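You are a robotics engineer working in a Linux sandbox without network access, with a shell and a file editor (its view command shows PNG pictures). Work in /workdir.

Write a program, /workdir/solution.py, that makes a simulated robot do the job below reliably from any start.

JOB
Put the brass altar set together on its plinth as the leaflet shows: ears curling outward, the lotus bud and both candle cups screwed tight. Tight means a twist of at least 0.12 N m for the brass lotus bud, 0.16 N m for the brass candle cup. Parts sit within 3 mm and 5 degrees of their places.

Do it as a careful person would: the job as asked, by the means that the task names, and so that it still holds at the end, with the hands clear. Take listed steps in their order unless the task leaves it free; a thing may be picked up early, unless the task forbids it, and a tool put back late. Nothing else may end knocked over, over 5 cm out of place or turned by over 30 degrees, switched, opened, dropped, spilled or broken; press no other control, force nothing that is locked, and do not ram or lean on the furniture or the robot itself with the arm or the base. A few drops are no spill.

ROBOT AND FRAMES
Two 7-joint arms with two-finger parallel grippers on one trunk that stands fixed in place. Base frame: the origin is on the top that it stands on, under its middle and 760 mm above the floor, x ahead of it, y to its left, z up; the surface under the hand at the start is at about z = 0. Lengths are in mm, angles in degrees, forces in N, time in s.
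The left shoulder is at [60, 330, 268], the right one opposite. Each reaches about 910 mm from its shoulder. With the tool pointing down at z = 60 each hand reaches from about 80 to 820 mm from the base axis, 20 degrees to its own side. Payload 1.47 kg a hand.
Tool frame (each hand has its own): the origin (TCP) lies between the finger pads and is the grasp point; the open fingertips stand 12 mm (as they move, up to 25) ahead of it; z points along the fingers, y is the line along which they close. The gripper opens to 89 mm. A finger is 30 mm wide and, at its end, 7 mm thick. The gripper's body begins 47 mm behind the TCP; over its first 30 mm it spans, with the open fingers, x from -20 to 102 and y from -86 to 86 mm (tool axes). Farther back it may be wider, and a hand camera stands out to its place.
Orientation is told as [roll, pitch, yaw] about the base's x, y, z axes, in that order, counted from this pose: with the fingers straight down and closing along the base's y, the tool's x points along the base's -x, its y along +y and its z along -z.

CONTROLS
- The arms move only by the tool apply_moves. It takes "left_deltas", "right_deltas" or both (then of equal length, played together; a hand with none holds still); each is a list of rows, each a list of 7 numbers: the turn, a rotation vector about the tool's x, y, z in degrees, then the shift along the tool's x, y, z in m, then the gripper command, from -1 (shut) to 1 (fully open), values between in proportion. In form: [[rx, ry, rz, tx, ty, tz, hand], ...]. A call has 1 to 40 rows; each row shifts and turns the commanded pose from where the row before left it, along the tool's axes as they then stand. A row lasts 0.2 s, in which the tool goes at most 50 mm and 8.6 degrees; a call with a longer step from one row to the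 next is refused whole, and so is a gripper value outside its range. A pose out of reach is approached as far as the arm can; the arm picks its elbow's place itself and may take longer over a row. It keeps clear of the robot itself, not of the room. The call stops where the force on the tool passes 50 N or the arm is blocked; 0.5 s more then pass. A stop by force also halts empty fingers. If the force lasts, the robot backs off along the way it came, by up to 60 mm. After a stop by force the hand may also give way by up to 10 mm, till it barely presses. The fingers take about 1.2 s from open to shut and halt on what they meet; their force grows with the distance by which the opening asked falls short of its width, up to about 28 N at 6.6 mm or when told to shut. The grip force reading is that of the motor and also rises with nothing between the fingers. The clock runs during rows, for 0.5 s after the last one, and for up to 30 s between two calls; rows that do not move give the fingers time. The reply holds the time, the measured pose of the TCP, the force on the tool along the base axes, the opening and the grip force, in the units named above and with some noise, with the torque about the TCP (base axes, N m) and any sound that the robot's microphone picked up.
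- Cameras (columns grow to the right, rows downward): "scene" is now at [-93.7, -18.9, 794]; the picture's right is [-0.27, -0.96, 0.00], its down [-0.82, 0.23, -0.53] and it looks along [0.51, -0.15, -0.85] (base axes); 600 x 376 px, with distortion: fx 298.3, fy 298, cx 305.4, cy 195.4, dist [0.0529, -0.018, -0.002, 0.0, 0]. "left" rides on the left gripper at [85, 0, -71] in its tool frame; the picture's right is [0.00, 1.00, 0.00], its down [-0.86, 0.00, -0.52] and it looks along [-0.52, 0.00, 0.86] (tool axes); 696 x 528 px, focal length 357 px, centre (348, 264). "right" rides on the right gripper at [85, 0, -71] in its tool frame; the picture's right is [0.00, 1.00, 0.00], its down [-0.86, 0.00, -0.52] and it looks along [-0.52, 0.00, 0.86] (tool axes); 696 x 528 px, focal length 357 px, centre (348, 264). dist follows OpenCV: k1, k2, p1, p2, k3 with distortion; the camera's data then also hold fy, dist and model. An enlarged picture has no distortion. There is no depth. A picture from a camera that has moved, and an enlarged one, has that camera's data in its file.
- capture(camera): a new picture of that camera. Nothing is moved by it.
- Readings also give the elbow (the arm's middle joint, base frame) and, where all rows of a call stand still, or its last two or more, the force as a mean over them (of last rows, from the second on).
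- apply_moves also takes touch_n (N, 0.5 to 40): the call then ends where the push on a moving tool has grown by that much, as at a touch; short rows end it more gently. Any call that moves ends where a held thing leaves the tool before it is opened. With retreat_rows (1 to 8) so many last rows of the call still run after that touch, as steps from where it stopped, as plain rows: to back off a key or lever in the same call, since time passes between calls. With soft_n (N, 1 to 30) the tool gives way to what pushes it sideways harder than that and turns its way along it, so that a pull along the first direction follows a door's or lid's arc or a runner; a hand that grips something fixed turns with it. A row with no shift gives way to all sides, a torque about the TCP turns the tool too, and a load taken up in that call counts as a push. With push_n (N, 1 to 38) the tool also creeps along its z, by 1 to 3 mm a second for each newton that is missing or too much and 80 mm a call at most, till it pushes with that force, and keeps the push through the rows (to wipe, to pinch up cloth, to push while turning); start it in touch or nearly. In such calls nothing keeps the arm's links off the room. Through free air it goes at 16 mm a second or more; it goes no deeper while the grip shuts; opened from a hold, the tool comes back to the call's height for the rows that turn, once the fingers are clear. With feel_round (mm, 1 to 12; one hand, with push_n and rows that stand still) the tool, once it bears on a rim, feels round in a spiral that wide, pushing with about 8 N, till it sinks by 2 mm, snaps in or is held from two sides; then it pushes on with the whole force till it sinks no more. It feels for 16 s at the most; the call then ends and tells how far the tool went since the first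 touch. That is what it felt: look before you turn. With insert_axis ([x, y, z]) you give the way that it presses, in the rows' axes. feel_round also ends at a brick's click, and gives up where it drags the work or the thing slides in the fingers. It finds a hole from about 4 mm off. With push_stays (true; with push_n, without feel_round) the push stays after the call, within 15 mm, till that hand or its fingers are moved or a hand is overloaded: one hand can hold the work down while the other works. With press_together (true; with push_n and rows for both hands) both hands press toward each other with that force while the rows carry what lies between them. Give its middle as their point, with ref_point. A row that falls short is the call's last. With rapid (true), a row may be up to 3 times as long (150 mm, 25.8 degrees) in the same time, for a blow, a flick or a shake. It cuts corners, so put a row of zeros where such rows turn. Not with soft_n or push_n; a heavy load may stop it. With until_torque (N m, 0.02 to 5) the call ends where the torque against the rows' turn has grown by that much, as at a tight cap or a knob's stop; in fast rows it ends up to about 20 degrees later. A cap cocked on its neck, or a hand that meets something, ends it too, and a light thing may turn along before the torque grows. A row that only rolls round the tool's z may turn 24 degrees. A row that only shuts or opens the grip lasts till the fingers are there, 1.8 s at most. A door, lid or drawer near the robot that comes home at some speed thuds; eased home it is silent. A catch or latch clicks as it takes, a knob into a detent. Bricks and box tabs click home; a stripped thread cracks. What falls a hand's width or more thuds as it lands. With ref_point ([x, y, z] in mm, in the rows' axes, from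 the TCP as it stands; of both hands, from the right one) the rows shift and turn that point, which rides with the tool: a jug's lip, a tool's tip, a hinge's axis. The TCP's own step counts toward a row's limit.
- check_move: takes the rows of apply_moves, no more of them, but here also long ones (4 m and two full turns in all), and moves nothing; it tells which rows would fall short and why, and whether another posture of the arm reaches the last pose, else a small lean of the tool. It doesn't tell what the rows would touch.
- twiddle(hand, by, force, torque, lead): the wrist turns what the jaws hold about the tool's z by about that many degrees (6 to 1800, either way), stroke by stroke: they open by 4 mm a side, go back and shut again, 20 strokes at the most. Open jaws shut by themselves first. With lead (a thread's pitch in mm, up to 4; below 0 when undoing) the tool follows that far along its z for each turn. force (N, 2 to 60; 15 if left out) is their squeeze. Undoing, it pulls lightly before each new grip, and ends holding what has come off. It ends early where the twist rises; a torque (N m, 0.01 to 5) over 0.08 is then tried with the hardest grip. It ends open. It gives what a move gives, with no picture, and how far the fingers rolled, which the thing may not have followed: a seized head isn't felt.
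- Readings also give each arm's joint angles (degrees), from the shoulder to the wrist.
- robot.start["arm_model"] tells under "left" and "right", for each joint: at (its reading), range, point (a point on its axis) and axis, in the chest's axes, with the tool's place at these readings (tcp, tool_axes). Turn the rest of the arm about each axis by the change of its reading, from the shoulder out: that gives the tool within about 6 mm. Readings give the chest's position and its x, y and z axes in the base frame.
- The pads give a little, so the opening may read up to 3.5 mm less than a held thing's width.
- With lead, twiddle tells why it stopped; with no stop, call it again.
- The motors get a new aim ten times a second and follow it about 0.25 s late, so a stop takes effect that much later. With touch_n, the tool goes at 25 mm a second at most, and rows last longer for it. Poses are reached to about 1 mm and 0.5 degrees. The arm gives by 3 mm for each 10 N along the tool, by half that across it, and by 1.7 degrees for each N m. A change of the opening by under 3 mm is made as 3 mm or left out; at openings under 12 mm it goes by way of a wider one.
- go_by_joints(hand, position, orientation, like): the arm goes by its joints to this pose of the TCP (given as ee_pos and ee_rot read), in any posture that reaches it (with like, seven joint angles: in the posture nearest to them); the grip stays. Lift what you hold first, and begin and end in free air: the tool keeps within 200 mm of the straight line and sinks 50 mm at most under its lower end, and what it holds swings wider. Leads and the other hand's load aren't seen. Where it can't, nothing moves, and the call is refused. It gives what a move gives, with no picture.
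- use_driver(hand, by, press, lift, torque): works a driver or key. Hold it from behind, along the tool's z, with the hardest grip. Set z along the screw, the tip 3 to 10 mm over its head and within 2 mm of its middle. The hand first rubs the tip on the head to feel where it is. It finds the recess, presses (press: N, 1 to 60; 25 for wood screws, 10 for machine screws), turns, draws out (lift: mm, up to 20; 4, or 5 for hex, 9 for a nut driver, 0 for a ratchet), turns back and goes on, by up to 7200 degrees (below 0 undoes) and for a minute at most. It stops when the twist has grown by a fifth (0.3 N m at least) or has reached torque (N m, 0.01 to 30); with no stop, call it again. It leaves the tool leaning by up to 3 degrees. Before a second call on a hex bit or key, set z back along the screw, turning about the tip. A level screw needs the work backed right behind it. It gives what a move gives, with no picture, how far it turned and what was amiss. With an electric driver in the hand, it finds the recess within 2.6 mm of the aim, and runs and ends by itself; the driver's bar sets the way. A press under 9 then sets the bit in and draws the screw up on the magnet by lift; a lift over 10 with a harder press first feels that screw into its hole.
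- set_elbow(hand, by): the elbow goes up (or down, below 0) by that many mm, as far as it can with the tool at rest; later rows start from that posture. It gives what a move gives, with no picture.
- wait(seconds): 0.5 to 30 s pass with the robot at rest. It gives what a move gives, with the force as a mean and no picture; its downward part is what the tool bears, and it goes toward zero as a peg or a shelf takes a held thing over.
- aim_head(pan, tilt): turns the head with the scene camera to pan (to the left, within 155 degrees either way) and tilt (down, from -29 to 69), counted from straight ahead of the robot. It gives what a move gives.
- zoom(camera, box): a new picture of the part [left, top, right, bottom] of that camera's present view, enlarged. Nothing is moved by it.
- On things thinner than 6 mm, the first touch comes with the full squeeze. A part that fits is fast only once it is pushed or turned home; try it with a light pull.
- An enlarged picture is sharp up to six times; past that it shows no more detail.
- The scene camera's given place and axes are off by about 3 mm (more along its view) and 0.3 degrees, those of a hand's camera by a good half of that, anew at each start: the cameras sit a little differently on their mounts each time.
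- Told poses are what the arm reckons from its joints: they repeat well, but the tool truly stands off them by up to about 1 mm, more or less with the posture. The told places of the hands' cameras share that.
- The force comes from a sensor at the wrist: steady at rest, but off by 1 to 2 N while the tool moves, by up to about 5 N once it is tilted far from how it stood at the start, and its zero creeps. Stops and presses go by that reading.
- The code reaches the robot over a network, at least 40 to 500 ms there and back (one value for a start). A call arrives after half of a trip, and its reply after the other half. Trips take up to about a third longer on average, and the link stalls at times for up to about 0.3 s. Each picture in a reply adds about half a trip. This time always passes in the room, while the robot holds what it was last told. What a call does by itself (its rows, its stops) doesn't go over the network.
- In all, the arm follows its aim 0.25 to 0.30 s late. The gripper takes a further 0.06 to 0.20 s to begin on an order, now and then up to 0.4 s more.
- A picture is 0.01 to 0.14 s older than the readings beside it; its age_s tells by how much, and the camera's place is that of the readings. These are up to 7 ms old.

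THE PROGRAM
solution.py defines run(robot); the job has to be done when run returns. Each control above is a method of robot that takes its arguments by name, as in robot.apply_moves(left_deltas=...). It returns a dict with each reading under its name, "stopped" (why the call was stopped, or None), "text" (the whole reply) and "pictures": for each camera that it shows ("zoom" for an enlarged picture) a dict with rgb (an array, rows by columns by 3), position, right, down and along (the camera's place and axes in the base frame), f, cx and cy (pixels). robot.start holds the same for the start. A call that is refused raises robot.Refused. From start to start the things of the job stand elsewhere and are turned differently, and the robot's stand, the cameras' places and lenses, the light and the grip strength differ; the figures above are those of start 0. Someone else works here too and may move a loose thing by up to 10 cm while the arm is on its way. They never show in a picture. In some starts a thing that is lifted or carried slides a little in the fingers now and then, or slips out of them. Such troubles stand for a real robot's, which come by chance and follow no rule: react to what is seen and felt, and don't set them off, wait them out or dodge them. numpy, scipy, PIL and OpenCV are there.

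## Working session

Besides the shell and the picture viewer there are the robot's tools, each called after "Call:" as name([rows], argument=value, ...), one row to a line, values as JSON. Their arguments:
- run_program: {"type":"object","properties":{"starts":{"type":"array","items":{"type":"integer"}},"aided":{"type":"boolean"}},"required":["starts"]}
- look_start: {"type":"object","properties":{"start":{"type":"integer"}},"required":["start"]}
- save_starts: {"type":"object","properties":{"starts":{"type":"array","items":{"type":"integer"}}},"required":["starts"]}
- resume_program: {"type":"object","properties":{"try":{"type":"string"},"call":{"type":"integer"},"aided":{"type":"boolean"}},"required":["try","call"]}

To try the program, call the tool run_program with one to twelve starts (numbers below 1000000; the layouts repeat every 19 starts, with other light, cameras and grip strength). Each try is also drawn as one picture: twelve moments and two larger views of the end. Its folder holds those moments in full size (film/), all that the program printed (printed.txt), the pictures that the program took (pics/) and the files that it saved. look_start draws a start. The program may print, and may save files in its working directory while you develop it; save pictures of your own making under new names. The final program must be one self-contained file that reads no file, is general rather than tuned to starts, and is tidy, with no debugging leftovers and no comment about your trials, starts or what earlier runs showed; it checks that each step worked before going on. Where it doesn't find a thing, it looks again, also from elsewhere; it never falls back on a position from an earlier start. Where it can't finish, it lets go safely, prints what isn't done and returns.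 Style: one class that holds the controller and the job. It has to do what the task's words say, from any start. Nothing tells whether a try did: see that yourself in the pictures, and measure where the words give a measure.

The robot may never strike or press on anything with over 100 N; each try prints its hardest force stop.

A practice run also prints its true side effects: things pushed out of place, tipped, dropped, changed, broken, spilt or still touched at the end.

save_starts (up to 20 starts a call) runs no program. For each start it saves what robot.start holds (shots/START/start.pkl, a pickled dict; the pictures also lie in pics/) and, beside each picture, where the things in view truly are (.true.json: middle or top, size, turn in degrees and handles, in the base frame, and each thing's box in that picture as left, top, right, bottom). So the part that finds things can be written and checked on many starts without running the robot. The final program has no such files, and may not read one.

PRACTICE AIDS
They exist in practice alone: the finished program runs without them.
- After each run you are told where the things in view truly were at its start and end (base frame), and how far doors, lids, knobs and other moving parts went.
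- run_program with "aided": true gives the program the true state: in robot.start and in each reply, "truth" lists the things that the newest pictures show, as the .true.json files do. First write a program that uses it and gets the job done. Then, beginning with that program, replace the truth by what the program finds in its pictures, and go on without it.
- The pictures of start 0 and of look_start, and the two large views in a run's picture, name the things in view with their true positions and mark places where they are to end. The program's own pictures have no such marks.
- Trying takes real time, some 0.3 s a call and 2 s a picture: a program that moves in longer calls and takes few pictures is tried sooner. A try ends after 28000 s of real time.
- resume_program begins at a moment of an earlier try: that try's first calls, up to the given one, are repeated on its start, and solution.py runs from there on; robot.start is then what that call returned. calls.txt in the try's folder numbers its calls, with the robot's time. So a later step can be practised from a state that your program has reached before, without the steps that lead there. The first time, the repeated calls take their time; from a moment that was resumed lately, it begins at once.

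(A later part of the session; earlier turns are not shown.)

```bash
cd /workdir && ls runs | tail -30 && grep -h "leant\|hardest press" runs/0{2,3}*/log.txt | cut -c1-400 | head -60; cat dev/lib.py; cat dev/mc.py; cat dev/tail.py
```

```text
031_start73
031_start75
031_start76
031_start78
031_start79
031_start80
031_start81
032_start81
033_start81
034_start81
035_start74
035_start82
035_start83
035_start84
035_start85
035_start86
035_start87
035_start88
035_start89
036_start89
037_start100
037_start101
037_start90
037_start91
037_start92
037_start94
037_start95
037_start96
037_start97
037_start98
   #761 t=1392.5 apply13 r p 267.4 -397.5 184.4 r 0.3 0.3 -40.8 F -0.7 0.6 0.4 Tz -0.01 w 37.6 g 0 q 61 -99 -49 158 -54 113 -96 the right forearm leant on something, up to 4 N
   #345 t=715.6 apply20 touch_n=4 r p 631.5 -310.9 134.1 r 1.6 -56.0 -115.8 F -0.4 0.6 -3.2 Tz 0.09 w 23.1 g 28 q 16 60 6 52 -44 110 -43 the right wrist leant on something, up to 23 N
   #346 t=717.3 apply9 touch_n=3 r p 626.3 -312.4 109.6 r -0.8 -57.0 -113.4 F -0.5 0.7 -2.8 Tz 0.11 w 23.1 g 28 q 16 61 6 54 -44 109 -42 the right wrist leant on something, up to 28 N STOP 6 (right hand): touch; the commanded pose now lies on the row's line, as far along as the tool got
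   #544 t=1016.2 apply10 touch_n=5 r p 537.2 -398.5 32.2 r -0.5 66.1 55.5 F 0.7 0.0 0.3 Tz -0.12 w 38.2 g 0 q 31 61 -28 80 -22 91 139 the right wrist leant on something, up to 6 N
   #246 t=508.4 apply10 touch_n=3 r p 258.9 77.2 26.7 r 0.0 67.2 -86.8 F 0.5 -0.4 0.4 Tz 0.05 w 24.1 g 28 q 19 54 16 145 -53 -66 -24 the right forearm leant on something, up to 47 N hardest press of base, trunk or arm so far: 46 N STOP 6 (right hand): touch; the commanded pose now lies on the row's line, as far along as the tool got
   #247 t=509.8 apply1 r p 259.1 77.1 26.6 r 0.0 67.2 -86.8 F 0.2 -0.3 -0.2 Tz -0.01 w 37.1 g 0 q 19 54 16 145 -53 -66 -24 hardest press of base, trunk or arm so far: 46 N
   #248 t=511.6 apply3 r p 259.5 76.6 94.2 r 0.0 67.2 -86.8 F 0.3 -0.3 -0.2 Tz 0.0 w 37.1 g 0 q 15 39 19 152 -55 -62 -15 hardest press of base, trunk or arm so far: 46 N
   #249 t=516.4 apply20 r p 258.6 96.3 117.5 r 0.2 0.1 -119.9 F -0.1 -0.4 -0.3 Tz -0.01 w 37.1 g 0 q 90 41 -41 87 -151 -62 163 hardest press of base, trunk or arm so far: 46 N
   #251 t=519.1 apply1 r p 258.6 96.2 117.5 r 0.2 0.1 -119.9 F -0.1 -0.2 -0.4 Tz -0.01 w 37.1 g 0 q 90 41 -41 87 -151 -62 163 hardest press of base, trunk or arm so far: 46 N
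   #252 t=521.3 apply9 r p 258.9 96.0 89.5 r -0.3 -0.1 -160.3 F 0.4 -0.5 -0.3 Tz -0.01 w 37.1 g 0 q 108 74 -86 95 -106 -85 175 right hand out of reach, approached as far as the arm can: row 7 (row 7: the arm would meet the robot's body; short by 3.0 mm and 5.0 degrees) hardest press of base, trunk or arm so far: 46 N
   #253 t=522.5 apply11 touch_n=5 r p 258.6 95.7 86.4 r -0.2 0.0 -160.7 F 0.0 -0.1 0.1 Tz -0.02 w 37.1 g 0 q 108 74 -86 95 -106 -84 176 right hand out of reach, approached as far as the arm can: row 2 (row 2: the arm would meet the robot's body; short by 5.0 mm and 0.0 degrees) hardest press of base, trunk or arm so far: 46 N
   #255 t=523.8 apply12 touch_n=4 r p 258.7 95.7 86.5 r -0.2 0.0 -160.8 F 0.0 -0.2 0.0 Tz -0.02 w 37.1 g 0 q 108 74 -86 95 -106 -84 176 right hand out of reach, approached as far as the arm can: row 1 (row 1: the arm would meet the robot's body; short by 4.0 mm and 0.0 degrees) hardest press of base, trunk or arm so far: 46 N
   #256 t=524.7 apply7 touch_n=4 r p 258.7 95.7 86.5 r -0.2 0.0 -160.8 F 0.0 -0.2 0.0 Tz -0.01 w 37.1 g 0 q 108 74 -86 95 -106 -84 176 right hand out of reach, approached as far as the arm can: row 1 (row 1: the arm would meet the robot's body; short by 5.0 mm and 0.0 degrees) hardest press of base, trunk or arm so far: 46 N
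   #257 t=525.7 apply7 touch_n=4 r p 258.7 95.7 86.5 r -0.2 0.0 -160.8 F 0.0 -0.2 -0.1 Tz -0.02 w 37.1 g 0 q 108 74 -86 95 -106 -84 176 right hand out of reach, approached as far as the arm can: row 1 (row 1: the arm would meet the robot's body; short by 5.0 mm and 0.0 degrees) hardest press of base, trunk or arm so far: 46 N
   #258 t=526.6 apply7 touch_n=4 r p 258.7 95.7 86.5 r -0.2 0.0 -160.8 F 0.0 -0.2 0.1 Tz -0.02 w 37.1 g 0 q 108 74 -86 95 -106 -84 176 right hand out of reach, approached as far as the arm can: row 1 (row 1: the arm would meet the robot's body; short by 5.0 mm and 0.0 degrees) hardest press of base, trunk or arm so far: 46 N
   #259 t=527.6 apply7 touch_n=4 r p 258.7 95.7 86.5 r -0.2 0.0 -160.8 F -0.1 -0.2 0.1 Tz -0.01 w 37.1 g 0 q 108 74 -86 95 -106 -84 176 right hand out of reach, approached as far as the arm can: row 1 (row 1: the arm would meet the robot's body; short by 5.0 mm and 0.0 degrees) hardest press of base, trunk or arm so far: 46 N
   #260 t=529.2 apply1 r p 258.7 95.7 86.5 r -0.2 0.0 -160.8 F 0.0 -0.1 0.0 Tz -0.02 w 0.0 g 21 q 108 74 -86 95 -106 -84 176 hardest press of base, trunk or arm so far: 46 N
   #261 t=530.5 apply1 r p 258.7 95.7 86.4 r -0.2 0.0 -160.8 F 0.1 -0.2 0.0 Tz -0.01 w 11.9 g 0 q 108 74 -86 95 -106 -84 176 hardest press of base, trunk or arm so far: 46 N
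   #262 t=532.2 apply12 r p 259.3 93.5 158.7 r -0.2 0.1 -160.2 F 0.1 -0.2 -0.2 Tz -0.01 w 11.9 g 0 q 108 74 -96 91 -106 -95 175 right hand out of reach, approached as far as the arm can: row 4 (row 4: joint 6, 7 at its end (1 is at the shoulder); short by 25.0 mm and 1.0 degree hardest press of base, trunk or arm so far: 46 N
   #263 t=535.4 apply12 touch_n=4 r p 282.5 49.7 164.7 r -0.3 0.1 -160.2 F 0.1 0.0 -0.1 Tz 0.0 w 11.9 g 0 q 108 65 -92 99 -115 -88 169 hardest press of base, trunk or arm so far: 46 N
   #264 t=536.8 apply9 r p 273.7 66.0 228.4 r -0.2 0.1 -160.2 F 0.3 -0.2 -0.3 Tz -0.01 w 11.9 g 0 q 106 62 -95 89 -118 -95 175 right hand out of reach, approached as far as the arm can: row 3 (row 3: joint 6, 7 at its end (1 is at the shoulder); short by 9.0 mm and 0.0 degrees hardest press of base, trunk or arm so far: 46 N
   #265 t=539.9 apply12 touch_n=4 r p 296.4 21.4 233.9 r -0.3 0.0 -160.2 F 0.0 -0.3 -0.3 Tz 0.01 w 11.9 g 0 q 106 59 -97 96 -121 -93 167 hardest press of base, trunk or arm so far: 46 N
   #266 t=541.1 apply6 r p 285.8 45.4 264.7 r -0.6 0.3 -160.3 F 0.1 -0.4 -0.2 Tz -0.01 w 11.9 g 0 q 105 55 -94 87 -124 -95 175 right hand out of reach, approached as far as the arm can: row 2 (row 2: joint 6, 7 at its end (1 is at the shoulder); short by 23.0 mm and 0.0 degree hardest press of base, trunk or arm so far: 46 N
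   #267 t=544.3 apply12 touch_n=4 r p 309.1 0.7 272.6 r -0.7 0.2 -160.4 F 0.2 -0.2 -0.3 Tz -0.01 w 11.9 g 0 q 104 52 -96 93 -128 -93 168 hardest press of base, trunk or arm so far: 46 N
   #268 t=546.3 apply2 l p 273.7 702.0 420.0 r 0.0 -0.2 -120.1 F -0.4 -0.2 0.5 Tz 0.01 w 88.9 g 0 q -56 -7 -4 93 0 94 0 hardest press of base, trunk or arm so far: 46 N
   #269 t=548.0 apply4 r p 308.1 0.1 320.7 r -0.5 0.6 -160.2 F 0.2 -0.2 -0.3 Tz 0.0 w 88.5 g 0 q 102 44 -91 84 -136 -95 175 right hand out of reach, approached as far as the arm can: row 2 (row 2: joint 6, 7 at its end (1 is at the shoulder); short by 37.0 mm and 0.0 degree hardest press of base, trunk or arm so far: 46 N
   #270 t=556.9 go_by0 r p 274.7 -702.5 419.8 r 0.1 -0.2 120.1 F 0.2 0.0 0.0 Tz -0.01 w 88.5 g 0 q -55 -7 -5 92 -1 94 0 hardest press of base, trunk or arm so far: 46 N
   #271 t=563.1 apply27 touch_n=6 r p 340.1 -814.7 420.1 r -0.2 0.3 120.1 F 0.0 -0.1 -0.4 Tz 0.0 w 88.5 g 0 q -59 24 -1 54 1 102 0 hardest press of base, trunk or arm so far: 46 N
   #272 t=566.6 go_by0 l p 206.7 -74.4 420.0 r -0.1 25.0 110.2 F -0.4 0.1 0.6 Tz 0.02 w 88.9 g 0 q 69 -28 1 121 0 62 0 hardest press of base, trunk or arm so far: 46 N
   #274 t=569.4 go_by0 l p 411.7 82.7 420.0 r -0.2 25.1 145.1 F 0.1 -0.2 0.6 Tz 0.03 w 88.9 g 0 q 35 -28 0 121 0 62 1 hardest press of base, trunk or arm so far: 46 N
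   #276 t=572.7 go_by0 l p 273.8 701.8 419.7 r 0.0 -0.1 -120.3 F 0.1 -0.5 0.8 Tz 0.02 w 88.9 g 0 q -57 -7 -3 93 0 94 0 hardest press of base, trunk or arm so far: 46 N
   #277 t=579.0 apply28 touch_n=6 l p 337.6 811.7 419.8 r 0.0 0.2 -119.7 F -0.5 -0.7 0.2 Tz 0.02 w 88.9 g 0 q -58 22 -4 56 2 102 -1 hardest press of base, trunk or arm so far: 46 N STOP 28 (left hand): touch; the commanded pose now lies on the row's line, as far along as the tool got
   #278 t=581.4 apply4 l p 275.4 702.7 421.4 r 0.2 -0.2 -120.2 F -0.3 -0.3 0.5 Tz 0.02 w 88.9 g 0 q -55 -6 -4 92 0 95 0 hardest press of base, trunk or arm so far: 46 N
   #279 t=583.7 go_by0 r p 259.9 -675.8 419.8 r -0.1 25.1 120.0 F 0.0 -0.2 -0.1 Tz 0.03 w 88.5 g 0 q -60 -34 0 125 0 64 0 hardest press of base, trunk or arm so far: 46 N
   #281 t=586.5 go_by0 r p 406.2 -530.5 419.7 r 0.3 25.0 149.8 F 0.1 -0.1 -0.1 Tz 0.01 w 88.5 g 0 q -31 -33 0 125 0 64 0 hardest press of base, trunk or arm so far: 46 N
   #283 t=588.3 go_by0 r p 459.5 -330.2 419.6 r 0.1 24.9 179.8 F 0.1 -0.2 -0.2 Tz 0.03 w 88.5 g 0 q 0 -33 0 125 0 64 0 hardest press of base, trunk or arm so far: 46 N
   #285 t=591.0 go_by0 r p 406.7 -130.8 420.3 r -0.1 25.2 -149.9 F 0.2 -0.3 -0.1 Tz 0.03 w 88.5 g 0 q 29 -34 0 125 1 64 -1 hardest press of base, trunk or arm so far: 46 N
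   #287 t=592.9 go_by0 r p 260.1 16.4 420.1 r 0.2 24.8 -119.7 F 0.1 0.0 -0.2 Tz 0.01 w 88.5 g 0 q 60 -33 0 124 0 64 0 hardest press of base, trunk or arm so far: 46 N
   #289 t=594.9 go_by0 r p 145.7 -12.0 420.4 r 0.0 0.2 -104.9 F 0.0 -0.1 -0.1 Tz 0.0 w 88.5 g 0 q 72 -26 2 110 1 96 -1 hardest press of base, trunk or arm so far: 46 N
   #291 t=598.2 go_by0 r p 378.4 -243.8 420.0 r 0.0 0.2 -165.1 F 0.1 -0.3 -0.1 Tz 0.0 w 88.5 g 0 q 15 -26 0 110 0 96 0 hardest press of base, trunk or arm so far: 46 N
   #293 t=600.7 go_by0 r p 292.8 -562.9 419.8 r -0.1 -0.1 135.1 F 0.2 -0.2 -0.2 Tz 0.0 w 88.5 g 0 q -43 -26 -1 110 0 96 0 hardest press of base, trunk or arm so far: 46 N
   #295 t=610.6 apply6 r p 292.8 -563.6 330.9 r 0.0 0.0 135.2 F 0.3 -0.3 0.1 Tz 0.0 w 88.5 g 0 q -43 -29 -2 127 -1 82 1 hardest press of base, trunk or arm so far: 46 N
   #296 t=613.8 go_by0 r p 257.6 98.7 330.5 r -0.1 -0.2 -120.1 F 0.2 -0.4 -0.2 Tz 0.0 w 88.5 g 0 q 60 -1 5 102 0 80 5 hardest press of base, trunk or arm so far: 46 N
   #297 t=616.8 apply11 r p 259.2 97.5 106.1 r 0.2 0.1 -120.1 F 0.0 -0.3 -0.2 Tz 0.01 w 88.5 g 0 q 66 10 -1 126 0 44 5 hardest press of base, trunk or arm so far: 46 N
   #299 t=620.4 apply1 r p 259.2 97.5 106.2 r 0.2 0.2 -120.1 F 0.1 -0.4 -0.2 Tz 0.01 w 36.8 g 0 q 66 10 -1 126 0 44 5 hardest press of base, trunk or arm so far: 46 N
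   #300 t=624.6 apply17 r p 258.9 96.1 84.7 r 0.1 0.0 135.3 F 0.1 -0.3 0.0 Tz -0.01 w 36.8 g 0 q 74 12 -9 127 3 40 108 hardest press of base, trunk or arm so far: 46 N
   #301 t=627.4 apply10 touch_n=5 r p 258.6 96.0 41.7 r -0.2 -0.2 134.9 F 0.3 -0.1 -0.2 Tz 0.0 w 36.8 g 0 q 73 18 -8 129 5 33 107 hardest press of base, trunk or arm so far: 46 N
   #303 t=629.1 apply3 touch_n=4 r p 259.1 96.4 35.3 r 0.1 0.0 134.9 F 0.2 -0.1 -0.1 Tz 0.01 w 36.8 g 0 q 76 19 -10 128 6 33 106 hardest press of base, trunk or arm so far: 46 N
   #304 t=630.6 apply1 r p 259.2 96.4 35.4 r 0.1 0.0 134.9 F 0.3 0.0 0.0 Tz 0.01 w 24.8 g 28 q 76 19 -10 128 6 33 106 hardest press of base, trunk or arm so far: 46 N
   #305 t=632.8 apply7 r p 259.1 97.1 58.0 r 0.1 0.0 134.9 F 0.2 -0.3 -1.1 Tz -0.01 w 24.8 g 28 q 76 16 -11 128 5 36 106 hardest press of base, trunk or arm so far: 46 N
   #306 t=634.6 apply3 r p 258.6 96.5 87.4 r 0.1 0.0 134.9 F 0.3 -0.2 -1.2 Tz 0.0 w 24.8 g 28 q 76 12 -11 127 4 41 107 hardest press of base, trunk or arm so far: 46 N
   #307 t=643.1 apply39 r p 414.1 -63.6 258.1 r 0.0 0.0 -15.1 F 0.2 -0.2 -1.1 Tz -0.01 w 24.5 g 28 q 50 -6 -12 119 -1 67 -127 hardest press of base, trunk or arm so far: 46 N
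   #310 t=645.8 apply4 r p 411.9 -63.6 225.5 r 0.0 0.0 -21.4 F 0.4 -0.2 -0.9 Tz 0.0 w 24.5 g 28 q 49 -5 -12 123 -1 62 -120 hardest press of base, trunk or arm so far: 46 N
   #311 t=647.7 apply6 touch_n=4 r p 412.7 -65.4 202.7 r 0.4 0.2 -21.9 F 0.4 -0.2 -0.9 Tz 0.0 w 24.5 g 28 q 49 -4 -12 126 -1 58 -121 hardest press of base, trunk or arm so far: 46 N
   #313 t=649.5 apply3 touch_n=4 r p 412.9 -63.8 193.1 r -0.1 0.1 -21.4 F 0.3 -0.2 -0.9 Tz 0.0 w 24.5 g 28 q 49 -3 -12 126 -1 57 -121 hardest press of base, trunk or arm so far: 46 N
   #314 t=650.6 apply2 touch_n=4 r p 412.9 -63.8 194.3 r 0.0 0.1 -21.4 F 0.3 -0.2 -0.9 Tz -0.01 w 24.5 g 28 q 49 -3 -12 126 -1 57 -121 hardest press of base, trunk or arm so far: 46 N
   #315 t=651.8 apply2 touch_n=4 r p 412.9 -63.8 194.0 r 0.0 0.1 -21.4 F 0.4 -0.1 -0.9 Tz -0.02 w 24.5 g 28 q 49 -3 -12 126 -1 57 -121 hardest press of base, trunk or arm so far: 46 N
   #316 t=652.9 apply2 touch_n=4 r p 412.8 -64.0 193.3 r -0.1 0.1 -21.4 F 0.4 -0.2 -0.8 Tz -0.01 w 24.5 g 28 q 49 -3 -12 126 -1 57 -121 hardest press of base, trunk or arm so far: 46 N
   #317 t=655.0 apply10 touch_n=3.5 r p 412.6 -63.9 186.8 r 0.0 0.0 -21.4 F -0.4 -0.6 0.2 Tz -0.02 w 24.5 g 28 q 49 -3 -12 127 -1 56 -121 hardest press of base, trunk or arm so far: 46 N STOP 7 (right hand): touch; the commanded pose now lies on the row's line, as far along as the tool got
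   #318 t=656.4 apply1 r p 412.6 -63.9 186.7 r 0.0 0.0 -21.4 F 0.3 -0.2 -0.3 Tz 0.0 w 37.1 g 0 q 49 -3 -12 127 -1 56 -121 hardest press of base, trunk or arm so far: 46 N
import sys,glob,pickle,time
exec(''.join(open('/workdir/src/'+f).read() for f in ('p1_geometry.py','p2_vision.py','p3_motion.py','p4_job.py')))
np.set_printoptions(precision=2,suppress=True,linewidth=200)
six=lambda T: np.r_[T[:3,3],turn_of(T)]
def load(run,n):
    d=glob.glob(f'/workdir/runs/{run}')[0]; p=pickle.load(open(f'{d}/v{n:03d}.pkl','rb'))
    v=view_of({**p['pic'],'rgb':cv2.imread(f'{d}/v{n:03d}.png')[...,::-1]},p['corr']); v.tool=p['tool']; v.truth=p['truth']; v.n=n; v.hand=p['hand']
    v.blinds=[Record(shape=hand_shape(round(p['w'])).fingers,pose=v.tool)]; v.held=[thing_of(*t) for t in p['held']]; v.things=[thing_of(*t) for t in p['things']]
    v.blind=silhouette(v,v.blinds+v.held,8); v.blind[-30:]=True; v.tone=p['tone']
    if p['tone']: v.materials=materials(v,p['tone'])
    return v
def draw(v,things,others=None,reach=1):
    im=np.clip(v.rgb[...,::-1]*1.4,0,255).astype(np.uint8).copy()
    for t in things:
        P,pl,g,f=edges(v,t,[o for o in (v.things+v.held if others is None else others) if o is not t]+v.blinds,reach)
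        for q,a,b in zip(project(v,P),g,f): cv2.circle(im,tuple(np.round(q*16).astype(int)),28,(0,0,255) if not b else (0,255,0) if abs(a)<.3 else (255,255,0) if a<0 else (255,0,255),-1,cv2.LINE_AA,4)
    return im
def mats(v,K=()):
    m=v.materials; im=v.rgb[...,::-1].astype(np.uint8)//2; im[m['table']]+=np.uint8([0,60,0]); im[m['brass']]+=np.uint8([0,120,120]); im[m['rosewood']]+=np.uint8([0,0,120]); im[m['wood']]+=np.uint8([120,0,120]); im[v.blind]+=np.uint8([60,0,0])
    sl=silhouette(v,K); im[sl^ndimage.binary_dilation(sl)]=255; return im
def grid(ims,n,s):
    while len(ims)%n: ims.append(ims[0]*0)
    cv2.imwrite('/workdir/tmp/a.png',cv2.resize(np.vstack([np.hstack(ims[i:i+n]) for i in range(0,len(ims),n)]),None,fx=s,fy=s,interpolation=cv2.INTER_AREA))
def world(d):
    n=int(d.split('start')[1])%19
    b=AltarBuilder(Record(start=pickle.load(open(f'/workdir/shots/{n}/start.pkl','rb')))); b.things,b.built,b.heights=pickle.load(open(d+'/world.pkl','rb')); return b
def state(f):
    b=AltarBuilder.__new__(AltarBuilder); vars(b).update(pickle.load(open(glob.glob('/workdir/runs/'+f)[0],'rb')))
    b.fallen=set()
    for t in b.things: t.shifted=t.askew=False
    for hand,other in zip(b.hands,b.hands[::-1]): hand.posts=[(other.arm.points[0, :2], 112, 150, 700), (other.arm.points[0, :2], 60, 0, 150),(hand.arm.points[0, :2], 60, 0, 330), ((0, 0), 42, 0, 95), ((0, 0), 16, 0, 900)]
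    return b
def upto(b,last):
    for name,seat in SEATS.items():
        t=b.choose(seat.kind)
        if name==last: return t,seat
        t.pose=b.built[seat.host].pose@seat.pose; t.host=b.built[seat.host]; b.built[name]=t
def hmap(b):
    return cv2.applyColorMap(np.clip(relief(b.heights,b.things)[0]*1.2,0,255).astype(np.uint8),cv2.COLORMAP_TURBO)[150:800,150:650].transpose(1,0,2)[::-1,::-1].copy()
# offline: drop the current part somewhere and see whether the planner gets it to its seat
import sys,os,copy
os.environ['OMP_NUM_THREADS']=os.environ['OPENBLAS_NUM_THREADS']='1'
src=os.environ.get('SRC','/workdir/src')
exec(open('/workdir/dev/lib.py').read().replace("'/workdir/src/'",repr(src+'/')))
cv2.setNumThreads(1)
files=sorted(glob.glob('/workdir/runs/019_start*/mount_*.pkl')+glob.glob('/workdir/runs/022_start[1-4][3479]/mount_*.pkl'))
idx='/workdir/tmp/mcidx.pkl'
if not os.path.exists(idx):
    I={}
    for f in files:
        b=state(f[14:]); I.setdefault((f.split('/')[3],b.unfinished()[0]),[]).append(f)
    pickle.dump({k:min(v,key=lambda f:int(f.split('_')[-1][:-4])) for k,v in I.items()},open(idx,'wb'))
I=pickle.load(open(idx,'rb'))
def case(kind,seed):
    rng=np.random.default_rng(seed); keys=[k for k in I if k[1].endswith(kind)]; key=keys[rng.integers(len(keys))]
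    b=state(I[key][14:]); b.failures=[]; seat=SEATS[key[1]]; t=b.choose(kind); t.kind,t.shape,t.host,t.sure=kind,SHAPES[kind],None,True
    a=middle_of(t); g=(b.built[seat.host].pose@seat.pose)[:3,3]; m=b.maps(t)
    rests=[r for r in RESTS[kind] if r[0]!=0 and not (kind=='censer' and r[0]==180)]*3+RESTS[kind]
    while True:
        at=a+(g-a)*rng.random()**3; at=moved(shift(*at)@turn(0,0,rng.uniform(0,360)),(rng.uniform(30,150),0,0)); at[2]=0
        t.pose=resting(kind,rests[rng.integers(len(rests))],rng.uniform(0,360),at); P=moved(t.pose,t.shape.points)
        if intrusion(m[:1],(P*(1,1,0)+(0,0,1))[None])[0,0]<0 and all(norm(P[:,:2]-c,axis=1).min()>r for c,r,*_ in b.builder.posts[1:]): return b,t,seat,key
def chain(b,t,seat):
    s='';shifted=False
    for _ in range(8):
        p,ready=b.plan_next(t,seat); q=p if ready or p and abs(tilt_of(p.goal)-tilt_of(t.pose))>3 else None
        if not p:
            for o in b.blockers(t):
                r=b.plan_shifting(o,least=100); o.shifted=True
                if r: s+=f' R-{o.kind}{r.cost:.0f}'; o.pose=r.goal; break
            else:
                d=tilt_of(t.pose)>10 and b.plan_drag(t)
                if not d: return s+' FAIL'
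                s+=f' D{d.hand.name[0]}{180-tilt_of(d.pose):.0f}'; t.pose=d.pull@t.pose
            continue
        s+=f" {'M' if p is not q else 'P' if ready else 'S'}{p.cost:.0f}{p.hand.name[0]}{'!'*int(p.awkward)}w{p.width}:{180-tilt_of(t.pose@p.grip):.0f}/{180-tilt_of(p.goal@p.grip):.0f}>{tilt_of(p.goal):.0f}"
        if p is q and ready: return s
        left=tilt_of(p.goal)
        if left<10 or p is not q: t.pose=p.goal
        elif t.kind=='ear': t.pose=resting('ear',RESTS['ear'][int(t.pose[2,1]>0)],heading(p.goal[:3,2])+(-90 if t.pose[2,1]>0 else 90),(*moved(p.goal,t.shape.middle)[:2],0))
        else: t.pose=resting(t.kind,RESTS[t.kind][int(left>30 and t.kind in('cup','censer'))],heading(p.goal[:3,2])+90,(*moved(p.goal,t.shape.middle)[:2],0))
    return s+' LOOP FAIL'
if __name__=='__main__':
    a,z=map(int,sys.argv[1].split(':'))
    for kind in sys.argv[2:]:
        bad=0;t0=time.time()
        for seed in range(a,z):
            try: b,t,seat,key=case(kind,seed)
            except RuntimeError: continue
            h=f'{kind} {seed} {key[0]} tilt{tilt_of(t.pose):.0f} at {middle_of(t)[:2].round()} r{norm((middle_of(t)-b.builder.arm.points[0])[:2]):.0f}'
            s=chain(b,t,seat); bad+='FAIL' in s
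            if 'FAIL' in s or os.environ.get('V'): print(h,s,flush=True)
        print('==',kind,bad,'of',z-a,f'{(time.time()-t0)/(z-a):.1f}s',flush=True)


# ================================================================ development only
import pickle, time, traceback, sys
np.set_printoptions(precision=2, suppress=True, linewidth=250)
_log = None
ATTEMPTS = 8
def LOG(*a):
    print(*a, file=_log); _log.flush()
six = lambda T: np.r_[T[:3, 3], turn_of(T)]
_fit, _identify = fit, identify
_quiet = [0]
def fit(thing, views, others, spread, frame=None, reaches=(6, 4, 2, 1, 1)):
    r = _fit(thing, views, others, spread, frame, reaches)
    if not _quiet[0] and sys._getframe(1).f_code.co_name != 'fit_held':
        F = np.eye(4) if frame is None else frame
        LOG('      fit', sys._getframe(1).f_code.co_name, thing.kind, [getattr(v, 'n', -1) for v in views], f'm={r.match:.2f} n={r.count} sw={getattr(r, "swell", 0):.2f} d=', (r.pose - thing.pose)[:3, 3] @ F[:3, :3], turn_of(r.pose @ inv(thing.pose)) @ F[:3, :3], 'at', r.pose[:3, 3])
    return r
def identify(views, guess, others, level, wanted):
    _quiet[0] = 1; r = _identify(views, guess, others, level, wanted); _quiet[0] = 0
    LOG('      identify', guess.kind, '->', r.kind, [v.n for v in views], f'm={r.match:.2f} n={r.count} sw={getattr(r, "swell", 0):.2f} tilt={tilt_of(r.pose):.0f} mid', moved(r.pose, SHAPES[r.kind].middle), 'was', middle_of(guess))
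    return r
class Dev(AltarBuilder):
    n = 0; calls = 0; seen = []; depth = 0
    def call(self, control, **a):
        try: r = super().call(control, **a)
        except Exception as e: LOG('   REFUSED', control, {k: v for k, v in a.items() if 'deltas' not in k}, e); raise
        finally: self.calls += 1
        h = self.hand.name; s = self.state
        extra = [l for l in r['text'].split('\n') if not l.startswith(('left_', 'right_', 'chest', 'head', 't:', 'stops so', 'right joints allow', 'left joints allow'))]
        rows = len(a.get(h + '_deltas', []))
        LOG(f"   #{self.calls} t={s['t']} {control[:5]}{rows}", *[f'{k}={v}' for k, v in a.items() if isinstance(v, (int, float))], h[0], 'p', *s[h+'_ee_pos'], 'r', *s[h+'_ee_rot'], 'F', *s[h+'_wrist_force'], 'Tz', s[h+'_wrist_torque'][2], 'w', s[h+'_opening'], 'g', round(s[h+'_grasp_force']), 'q', *[round(x) for x in s[h+'_joint angles']], *[e.replace('stopped in row', 'STOP').replace('; the commanded pose is now the measured one', '').replace('the force on the tool changed by as much as was asked', 'touch')[:150] for e in extra])
        self.watch(r.get('truth', []))
        if control == 'aim_head': self.calls += 1
        return r
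    def watch(self, truth):
        mine = None
        if self.held:
            est = middle_of(thing_of(self.held.thing.kind, self.tool() @ self.held.local))
            c = [t for t in truth if t['name'].split()[-1] == self.held.thing.kind and norm(t['centre'] - est) < 50]
            if c:
                mine = min(c, key=lambda t: norm(t['centre'] - est)); loc = moved(inv(self.tool()), mine['centre'])
                if norm(loc - getattr(self.held, 'true', loc)) > 3: LOG('    SLID', self.held.thing.kind, loc - self.held.true, 'tilt', mine['tilt']); self.held.true = loc
                if not hasattr(self.held, 'true'): self.held.true = loc
        last, self.last_truth = getattr(self, 'last_truth', []), [t for t in truth]
        if [t['name'] for t in last] == [t['name'] for t in truth]:
            for a, b in zip(last, truth):
                if b is not mine and norm(np.subtract(a['centre'], b['centre'])) > 5: LOG('    MOVED', a['name'], a['centre'], b['centre'], 'yaw', a['yaw'], b['yaw'], 'tilt', b['tilt'])
    def look(self, at=None, half=0):
        v = super().look(at, half); self.n += 1; self.calls += 1; v.n = self.n
        truth = self.last_truth = self.robot.last.get('truth', [])
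        news = [t for t in truth if not any(o['name'] == t['name'] and norm(np.subtract(o['centre'], t['centre'])) < 1.5 and abs(o['tilt'] - t['tilt']) < 2 for o in self.seen)]
        LOG(f'    look {self.n} #{self.calls}', *([f"[{t['name'].split()[-1]} {t['centre']} y{t['yaw']} t{t['tilt']}]" for t in news] if self.things else []))
        self.seen += news
        pic = list(self.robot.last['pictures'].values())[0]
        cv2.imwrite(f'v{self.n:03d}.png', pic['rgb'][..., ::-1])
        pickle.dump(dict(pic={k: x for k, x in pic.items() if k != 'rgb'}, corr=self.hand.correction, tool=v.tool, hand=self.hand.name, w=float(self.reading('opening')), truth=truth,
                         things=[(t.kind, t.pose) for t in self.standing()], held=[(t.kind, t.pose) for t in v.held], tone=getattr(self.hand, 'tone', None)), open(f'v{self.n:03d}.pkl', 'wb'))
        return v
    def fit_held(self, *a):
        was = self.held.local; r = super().fit_held(*a)
        est = middle_of(thing_of(self.held.thing.kind, self.tool() @ self.held.local)); tr = min(self.last_truth, key=lambda t: norm(t['centre'] - est), default=None)
        LOG('    held' if norm((self.held.local - was)[:3, 3]) < 2 else '    HELD', self.held.thing.kind, self.n, 'd', (self.held.local - was)[:3, 3], round(turn_of(self.held.local @ inv(was))[1], 1), tr and ('err', (tr['centre'] - est) @ self.tool()[:3, :3], 'tilt', tr['tilt'], round(tilt_of(self.tool() @ self.held.local))))
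        return r
def _wrap(name):
    base = getattr(AltarBuilder, name)
    def f(self, *a, **k):
        LOG(' ' * self.depth + '>' + name, *[getattr(x, 'kind', x) for x in a if isinstance(x, (str, int)) or hasattr(x, 'kind')], f'real={time.time() - self.t0:.0f}')
        if name in ('mount', 'survey', 'screw', 'inspect'):
            pickle.dump({k: v for k, v in vars(self).items() if k not in ('robot', 'state', 'survey')}, open(f'{name}_{self.calls}.pkl', 'wb'))
        try: r = base(self, *a, **k)
        except RuntimeError as e: LOG('   !!', name, e); raise
        if name == 'plan': LOG('      plan', r and (round(r.cost, 1), r.hand.name, 'lean', round(180 - tilt_of(a[0].pose @ r.grip)), round(180 - tilt_of(r.goal @ r.grip)), 'goal', r.goal[:3, 3], solve(r.hand.arm, [a[0].pose @ r.grip, r.goal @ r.grip])[0].round().tolist()))
        if name == 'calibrate': LOG('      correction', six(self.hand.correction))
        if name == 'survey': LOG('      things', [(t.kind, middle_of(t).round().tolist(), round(tilt_of(t.pose))) for t in self.things], list(self.built))
        if name == 'stroke': LOG('      twist', r)
        return r
    setattr(Dev, name, f)
for _n in 'survey calibrate mount examine search plan pick hover insert set_down screw stroke drag make_room look_at_seat return_to let_go inspect'.split():
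    if hasattr(AltarBuilder, _n): _wrap(_n)
class Spy:
    def __init__(s, r): s.r = r; s.start = r.start; s.Refused = r.Refused
    def __getattr__(s, n):
        def f(**a): s.last = getattr(s.r, n)(**a); return s.last
        return f
def run(robot):
    global _log
    _log = open('log.txt', 'w')
    if robot.start['t'] > 0:
        d = Dev.__new__(Dev); vars(d).update(pickle.load(open(RESUME, 'rb'))); d.robot = Spy(robot); d.state = dict(robot.start); d.trying = None
        s0 = pickle.load(open('/workdir/shots/0/start.pkl', 'rb'))
        for h in d.hands:
            if not hasattr(h, 'lens'): h.lens = view_of(s0['pictures'][h.name], np.eye(4))
        for h in d.hands: h.arm.roll_sign = np.sign(h.arm.axes[6] @ h.arm.home[:3, 2])
        for t in d.things: t.shifted = t.askew = False
        d.fallen = set(FALLEN)
        for hand, other in zip(d.hands, d.hands[::-1]): hand.posts = [(other.arm.points[0, :2], 112, 150, 700), (other.arm.points[0, :2], 60, 0, 150),(hand.arm.points[0, :2], 60, 0, 330), ((0, 0), 42, 0, 95), ((0, 0), 16, 0, 900)]
        d.call('wait', seconds=0.5)
        d.survey = lambda attempt: attempt and Dev.survey(d, attempt)
        if 'survey' in RESUME: del d.survey
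        if 'screw' in RESUME: d.open_to(39)
    else: d = Dev(Spy(robot))
    d.t0 = time.time()
    try: d.run()
    except SystemError: pass
    except Exception: LOG(traceback.format_exc()); print(traceback.format_exc()[-500:])
    print('real', round(time.time() - d.t0), 'sim', d.state['t'], 'looks', d.n)
```

```bash
cd /workdir && grep -o "#[0-9]* t=[0-9.]* .* p [-0-9. ]* r [-0-9. ]* F\|q [-0-9 ]* the .* leant on something, up to [0-9]* N" /dev/null $(grep -l leant runs/*/log.txt) | grep -B1 leant | grep -v "^--" | cut -c1-150 | head -50; grep -n "plan\|>mount\|>pick\|>set_down\|!!" runs/037_start100/log.txt | sed -n 1,60p | cut -c1-230 | tail -22
```

```text
runs/022_start37/log.txt:#761 t=1392.5 apply13 r p 267.4 -397.5 184.4 r 0.3 0.3 -40.8 F
runs/022_start37/log.txt:q 61 -99 -49 158 -54 113 -96 the right forearm leant on something, up to 4 N
runs/023_start41/log.txt:#345 t=715.6 apply20 touch_n=4 r p 631.5 -310.9 134.1 r 1.6 -56.0 -115.8 F
runs/023_start41/log.txt:q 16 60 6 52 -44 110 -43 the right wrist leant on something, up to 23 N
runs/023_start41/log.txt:#346 t=717.3 apply9 touch_n=3 r p 626.3 -312.4 109.6 r -0.8 -57.0 -113.4 F
runs/023_start41/log.txt:q 16 61 6 54 -44 109 -42 the right wrist leant on something, up to 28 N
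runs/025_start60/log.txt:#544 t=1016.2 apply10 touch_n=5 r p 537.2 -398.5 32.2 r -0.5 66.1 55.5 F
runs/025_start60/log.txt:q 31 61 -28 80 -22 91 139 the right wrist leant on something, up to 6 N
runs/037_start100/log.txt:#246 t=508.4 apply10 touch_n=3 r p 258.9 77.2 26.7 r 0.0 67.2 -86.8 F
runs/037_start100/log.txt:q 19 54 16 145 -53 -66 -24 the right forearm leant on something, up to 47 N
runs/037_start98/log.txt:#441 t=926.2 apply21 r p 578.6 -356.3 148.7 r -5.4 63.5 53.5 F
runs/037_start98/log.txt:q 30 53 -22 69 -28 105 136 the right wrist leant on something, up to 49 N
runs/037_start98/log.txt:#442 t=929.3 apply11 r p 578.6 -357.0 329.7 r 0.1 0.1 58.6 F
runs/037_start98/log.txt:q 16 9 -20 90 3 82 116 the right wrist leant on something, up to 5 N
426:>mount bud real=716
433:>plan bud real=729
434:      plan (np.float64(5.5), 'right', 'lean', 0, 0, 'goal', array([413.04, -63.89, 144.86]), [[65.0, 19.0, 0.0, 128.0, -0.0, 33.0, 110.0], [37.0, -2.0, 0.0, 127.0, 0.0, 55.0, 89.0]])
442:>pick bud real=738
551:>mount first pan real=977
559:>plan pan real=985
560:      plan (np.float64(7.4), 'right', 'lean', 0, 0, 'goal', array([ 398.83, -182.42,  130.63]), [[13.0, -10.0, 0.0, 170.0, 0.0, 20.0, 118.0], [24.0, -14.0, 0.0, 144.0, 0.0, 50.0, 135.0]])
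570:>pick pan real=995
594:>mount second pan real=1039
602:>plan pan real=1047
603:      plan (np.float64(6.2), 'right', 'lean', 0, 0, 'goal', array([425.19,  56.13, 130.64]), [[-28.0, -8.0, -0.0, 168.0, 0.0, 20.0, -133.0], [47.0, 16.0, 0.0, 109.0, -0.0, 55.0, -52.0]])
612:>pick pan real=1056
637:>mount first cup real=1100
645:>plan cup real=1108
646:      plan None
647:>plan cup real=1109
648:      plan (np.float64(12.1), 'right', 'lean', 36, 36, 'goal', array([ 515.2 , -357.85,   10.49]), [[-14.0, 3.0, 2.0, 154.0, -3.0, 60.0, -2.0], [0.0, 35.0, 3.0, 104.0, -19.0, 75.0, -18.0]])
658:>pick cup real=1117
661:>set_down real=1121
675:>plan cup real=1143
676:      plan (np.float64(7.7), 'right', 'lean', 42, 40, 'goal', array([ 498.23, -368.25,    0.  ]), [[5.0, 13.0, -20.0, 146.0, 106.0, 34.0, -145.0], [2.0, 41.0, 3.0, 94.0, -19.0, 83.0, -18.0]])
685:>pick cup real=1151
```

```bash
cd /workdir && grep -n "#22[0-9] \|#23[0-9] \|#24[0-9] " runs/037_start100/log.txt | head -1; awk '/#218 /,/#247 /' runs/037_start100/log.txt | sed 's/F [-0-9. ]*Tz[-0-9. ]*//' | cut -c1-220; echo; awk '/#434 /,/#447 /' runs/037_start98/log.txt | sed 's/F [-0-9. ]*Tz[-0-9. ]*//' | cut -c1-220
```

```text
328:   #220 t=455.8 apply7 r p 144.2 -188.0 53.7 r -0.2 -36.3 -162.2 F 0.1 -0.1 -0.9 Tz -0.04 w 24.8 g 28 q 50 -10 -8 162 15 62 13
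   #218 t=452.1 apply3 touch_n=4 r p 144.4 -188.0 31.2 r 0.1 -36.0 -161.9 w 36.4 g 0 q 51 -4 -8 162 16 56 11
>pick bud real=580
   #219 t=453.7 apply1 r p 144.5 -188.0 31.2 r 0.2 -36.0 -162.4 w 24.8 g 28 q 50 -4 -8 163 16 56 12
   #220 t=455.8 apply7 r p 144.2 -188.0 53.7 r -0.2 -36.3 -162.2 w 24.8 g 28 q 50 -10 -8 162 15 62 13
>set_down real=584
   #221 t=457.2 apply3 r p 143.9 -187.9 92.3 r -0.3 -36.3 -162.2 w 24.8 g 28 q 51 -18 -11 161 12 70 17
   #222 t=463.4 apply27 r p 247.1 32.8 70.0 r -0.8 54.1 158.1 w 24.8 g 27 q 60 22 28 130 -64 75 154
    look 53 #223
    HELD bud 53 d [-4.66  0.13  4.36] -1.4 None
   #224 t=465.2 apply2 r p 247.2 32.4 87.6 r -0.7 54.1 158.2 w 24.8 g 28 q 60 19 29 130 -62 76 151
   #225 t=466.6 apply3 r p 245.0 32.5 87.2 r -0.2 55.3 158.0 w 24.8 g 28 q 60 20 29 129 -62 78 152
   #226 t=468.9 apply8 touch_n=4 r p 246.7 33.1 55.6 r -0.9 55.2 157.9 w 24.8 g 28 q 61 25 27 129 -65 76 156
   #227 t=470.7 apply10 touch_n=3 r p 245.9 33.1 40.4 r -0.9 55.2 158.0 w 24.8 g 28 q 62 28 26 128 -67 76 158 STOP 5 (right hand): touch; the commanded pose now lies on the row's line, as far along as the tool got
   #228 t=471.9 apply1 r p 246.0 33.1 40.6 r -0.9 55.2 157.9 w 36.8 g 0 q 62 28 26 128 -66 76 158
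>examine bud real=601
   #229 t=473.6 apply3 r p 246.0 33.4 96.4 r -0.9 55.2 157.9 w 36.8 g 0 q 60 19 29 130 -62 77 151
   #230 t=477.4 apply15 r p 265.2 25.8 117.7 r 0.1 0.1 -120.1 w 36.8 g 0 q 35 -2 25 139 1 43 0
    look 54 #231
      identify bud -> bud [54] m=0.88 n=171 sw=0.00 tilt=91 mid [257.9   30.89  12.44] was [264.9   25.17  19.55]
>plan bud real=607
      plan (np.float64(16.9), 'right', 'lean', 24, 67, 'goal', array([258.53,  96.06,   0.  ]), [[62.0, 11.0, 6.0, 143.0, -53.0, 31.0, -57.0], [89.0, 29.0, -40.0, 151.0, 135.0, 75.0, -162.0]])
   #232 t=479.9 apply1 r p 265.1 25.7 117.6 r 0.1 0.1 -120.1 w 36.8 g 0 q 35 -2 25 139 1 43 0
   #233 t=484.4 apply18 r p 250.4 30.9 76.2 r -0.2 -24.1 -6.9 w 36.8 g 0 q 40 4 30 144 -45 37 -65
   #234 t=486.9 apply9 touch_n=5 r p 251.0 31.5 37.4 r -0.1 -24.1 -7.0 w 36.8 g 0 q 41 11 28 142 -56 35 -56
    look 55 #235
      fit reach_for bud [55] m=0.53 n=215 sw=0.00 d= [ 0.45 -0.4  -0.7 ] [ 0.    0.03 -0.04] at [277.75  28.12  12.16]
      fit reach_for bud [54, 55] m=0.70 n=384 sw=0.00 d= [-0.13 -0.19 -0.44] [ 0.    0.03 -0.02] at [277.18  28.33  12.42]
   #236 t=488.6 apply3 touch_n=4 r p 251.3 31.4 31.9 r -0.1 -23.6 -7.0 w 36.8 g 0 q 41 12 28 142 -57 34 -55
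   #237 t=489.8 apply2 touch_n=4 r p 251.2 31.4 30.9 r -0.1 -23.6 -7.0 w 36.8 g 0 q 41 12 27 142 -58 34 -55
>pick bud real=616
   #238 t=491.1 apply1 r p 251.3 31.4 31.0 r -0.1 -23.7 -7.0 w 24.1 g 28 q 41 12 28 142 -58 34 -55
   #239 t=493.3 apply7 r p 251.0 31.4 53.3 r 0.0 -23.6 -7.0 w 24.1 g 28 q 40 8 29 143 -51 35 -60
>set_down real=619
   #240 t=494.7 apply3 r p 251.2 31.8 91.2 r 0.0 -23.7 -7.0 w 24.1 g 28 q 39 1 31 144 -41 38 -70
   #241 t=500.9 apply27 r p 259.6 76.6 65.5 r 0.0 67.6 -86.8 w 24.1 g 28 q 17 46 18 149 -54 -64 -20
    look 56 #242
    held bud 56 d [-0.52  0.04  0.16] 0.1 None
   #243 t=502.7 apply2 r p 259.5 76.2 78.3 r -0.1 67.6 -86.9 w 24.1 g 28 q 16 43 18 150 -55 -63 -18
   #244 t=504.1 apply3 r p 259.8 77.6 77.9 r 0.0 67.6 -86.8 w 24.1 g 28 q 16 43 18 150 -54 -63 -18
   #245 t=506.4 apply8 touch_n=4 r p 259.7 77.1 47.1 r -0.2 67.1 -87.4 w 24.1 g 28 q 18 50 17 148 -53 -64 -22
   #246 t=508.4 apply10 touch_n=3 r p 258.9 77.2 26.7 r 0.0 67.2 -86.8 w 24.1 g 28 q 19 54 16 145 -53 -66 -24 the right forearm leant on something, up to 47 N hardest press of base, trunk or arm so far: 46 N STOP 6 (righ
   #247 t=509.8 apply1 r p 259.1 77.1 26.6 r 0.0 67.2 -86.8 w 37.1 g 0 q 19 54 16 145 -53 -66 -24 hardest press of base, trunk or arm so far: 46 N

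   #434 t=908.5 apply3 r p 560.6 -368.9 79.6 r -0.2 48.1 -123.6 w 38.4 g 0 q 23 26 -46 127 85 65 -138
   #435 t=912.0 apply14 r p 561.6 -369.4 330.2 r 0.2 0.0 -123.5 w 38.4 g 0 q 56 11 -67 94 10 81 -68
   #436 t=914.3 go_by0 r p 558.6 -373.5 329.8 r 0.0 0.0 -180.0 w 38.4 g 0 q -1 4 -4 95 0 80 -5
   #437 t=917.6 apply12 r p 557.1 -373.2 92.2 r 0.0 0.0 -179.9 w 38.4 g 0 q -5 16 0 121 0 43 -5
    look 79 #438
      identify cup -> cup [79] m=0.92 n=189 sw=0.00 tilt=85 mid [ 555.78 -370.99   12.68] was [ 558.1  -373.58   13.47]
>plan cup real=1087
      plan (np.float64(7.8), 'right', 'lean', 66, 19, 'goal', array([ 558.1 , -373.58,    0.  ]), [[16.0, 64.0, 1.0, 66.0, -41.0, 105.0, 148.0], [-11.0, 20.0, 1.0, 127.0, 37.0, 31.0, 79.0]])
   #439 t=920.0 apply1 r p 557.1 -373.2 92.2 r 0.0 0.0 -179.9 w 38.4 g 0 q -5 16 0 121 0 43 -5
   #440 t=921.5 apply3 r p 557.0 -373.4 154.9 r 0.0 0.1 -179.9 w 38.4 g 0 q -5 10 0 117 0 53 -5
   #441 t=926.2 apply21 r p 578.6 -356.3 148.7 r -5.4 63.5 53.5 w 38.4 g 0 q 30 53 -22 69 -28 105 136 the right wrist leant on something, up to 49 N hardest press of base, trunk or arm so far: 48 N STOP 21 (right hand): 
   !! mount stopped in row 21 (right hand): the arm was blocked (hand on something outside); the commanded pose is now the measured one
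>let_go real=1093
   #442 t=929.3 apply11 r p 578.6 -357.0 329.7 r 0.1 0.1 58.6 w 38.4 g 0 q 16 9 -20 90 3 82 116 the right wrist leant on something, up to 5 N hardest press of base, trunk or arm so far: 48 N
>survey 1 real=1096
   #443 t=930.4 apply2 l p 338.4 815.7 420.0 r 0.1 -0.1 -119.8 w 89.0 g 0 q -59 24 -3 52 1 103 0 hardest press of base, trunk or arm so far: 48 N
   #444 t=931.8 apply3 r p 578.2 -357.0 399.2 r 0.3 -0.1 58.5 w 88.0 g 0 q 14 12 -20 75 4 94 116 hardest press of base, trunk or arm so far: 48 N
   #445 t=935.0 go_by0 r p 275.0 -702.4 419.7 r -0.1 -0.2 119.9 w 88.0 g 0 q -56 -7 -4 92 0 94 0 hardest press of base, trunk or arm so far: 48 N
   #446 t=941.2 apply27 touch_n=6 r p 340.1 -815.2 419.7 r -0.3 0.2 119.9 w 88.0 g 0 q -60 24 -1 53 1 103 0 hardest press of base, trunk or arm so far: 48 N
   #447 t=944.8 go_by0 l p 206.1 -73.9 420.7 r -0.2 24.9 110.0 w 89.0 g 0 q 69 -28 1 120 0 62 0 hardest press of base, trunk or arm so far: 48 N
```

```bash
cd /workdir && cat dev/ed.py && python3 dev/ed.py carve && python3 dev/ed.py under && grep -n "^CELL\|^ORIGIN\|^CELLS" src/p2_vision.py && diff <(cat tmp/src_037/*.py) <(cat src/*.py) | head -80
```

```text
import re
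class F:
    def __init__(s,n): s.p={'1':'/workdir/src/p1_geometry.py','2':'/workdir/src/p2_vision.py','3':'/workdir/src/p3_motion.py','4':'/workdir/src/p4_job.py'}.get(str(n),n); s.s=open(s.p).read()
    def rep(s,a,b,n=1):
        assert s.s.count(a)>=1 and (n==0 or s.s.count(a)==n),(s.s.count(a),a); s.s=s.s.replace(a,b); return s.save()
    def span(s,name):
        m=re.search(r'^( *)def '+name+r'\(',s.s,re.M); ind=len(m[1])
        e=re.compile(r'\n\n+ {0,%d}\S'%ind).search(s.s,m.end()); return m.start(),(e.start()+1 if e else len(s.s))
    def fn(s,name,text):
        a,b=s.span(name); s.s=s.s[:a]+text.strip('\n')+'\n'+s.s[b:] if text else s.s[:a]+s.s[b:].lstrip('\n'); return s.save()
    def save(s): open(s.p,'w').write(s.s); return s
if __name__=='__main__':
    import sys
    for name in sys.argv[1:]:
        for n in '4321':
            f=F(n)
            if re.search(r'def '+name+r'\(',f.s): a,b=f.span(name); print(f.s[a:b]); break
def carve(views, things):
    """A map of how high unknown things may stand: space seen against the bare table is free."""
    marks = []
    for view in views:
        free = view.materials['table'] | silhouette(view, things, 9)
        marks.append(np.where(view.blind, 0, np.where(ndimage.binary_closing(free, np.ones((5, 5))) | free, -9, 1)))
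    heights = unknown = 0
    for z in range(0, 300, 10):
        votes = np.array([sample(mark, level_pixels(view, z, 4)) for view, mark in zip(views, marks)])
        solid_here = votes.min(0) > -4
        if z == 0:
            unknown = solid_here & (votes.max(0) > 0.5)
        heights = np.where(unknown & solid_here & ((heights == z) | ((votes > 0.5).sum(0) > 2)), z + 10, heights)
    return np.roll(np.kron(heights, np.ones((4, 4))), (-2, -2), (0, 1)).astype(np.float32)

def under(cells, points):
    """The values of a map, or of a stack of maps, under points."""
    column, row = np.moveaxis(np.clip(cell_of(points) + 0.5, 0, np.array(CELLS[::-1]) - 1).astype(int), -1, 0)
    return cells[..., row, column]

227:CELL = 2.0
229:CELLS = (1000, 800)
501c501
< def best_guess(views, maps, kinds, at, reach, askew):
---
> def best_guess(views, maps, kinds, at, reach, rests, least):
504c504
<     for kind, rest in ((kind, rest) for kind in kinds for rest in (leaning_rests(kind) if askew else RESTS[kind])):
---
>     for kind, rest in ((kind, rest) for kind in kinds for rest in rests(kind)):
524c524
<         if gain > max(best.gain, (0.25 if askew else 0.55) * seen) and seen > 0.45 * area:
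---
>         if gain > max(best.gain, least * seen) and seen > 0.45 * area:
540c540
< def detect(views, known, wanted, ground=lambda at: 0, askew=False):
---
> def detect(views, known, wanted, least=0.55, ground=lambda at: 0, rests=RESTS.get):
543c543,544
<     ground gives the height on which a thing would rest at a place, or None where none is sought.
---
>     least is the mean evidence that a silhouette must cover; ground gives the height on which a thing
>     would rest at a place, or None where none is sought; rests gives the turns to try for a kind.
567c568
<                                size / 2 + 12, askew)
---
>                                size / 2 + 12, rests, least)
1168a1170,1178
>     def missing(self):
>         """The wanted kinds for which no loose thing of their look is known."""
>         kinds = sorted(self.wanted(), key=lambda kind: kind in self.fallen)
>         for thing in self.loose():
>             alike = [kind for kind in kinds if kind in look_alikes(thing.kind)]
>             if alike:
>                 kinds.remove(alike[0])
>         return kinds
> 
1192d1201
<         wanted = self.wanted()
1198,1199c1207
<                 if shares[i] > 0.3 and 'ear' in wanted:
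<                     wanted.remove('ear')
---
>                 if shares[i] > 0.3 and 'ear' in self.missing():
1201,1205c1209,1212
<         for thing in detect(views, self.things, wanted, self.level_at):
<             self.add(thing.kind, thing.pose)
<         for kind in sorted(self.fallen):
<             alike = look_alikes(kind)
<             if sum(thing.kind in alike for thing in self.loose()) < sum(other in alike for other in wanted):
---
>         for least in 0.55, 0.3:  # polished brass may mirror the table over much of a small part
>             for thing in detect(views, self.things, self.missing(), least, self.level_at):
>                 self.add(thing.kind, thing.pose)
>             for kind in sorted(self.fallen.intersection(self.missing())):
1210,1211c1217,1218
<         close_by = relief(0, self.things)[-1] > 0
<         for thing in detect(views, self.things, [kind], lambda at: 0 if under(close_by, at) else None, askew=True):
---
>         near = relief(0, self.things)[-1] > 0
>         for thing in detect(views, self.things, [kind], 0.25, lambda at: 0 if under(near, at) else None, leaning_rests):
```

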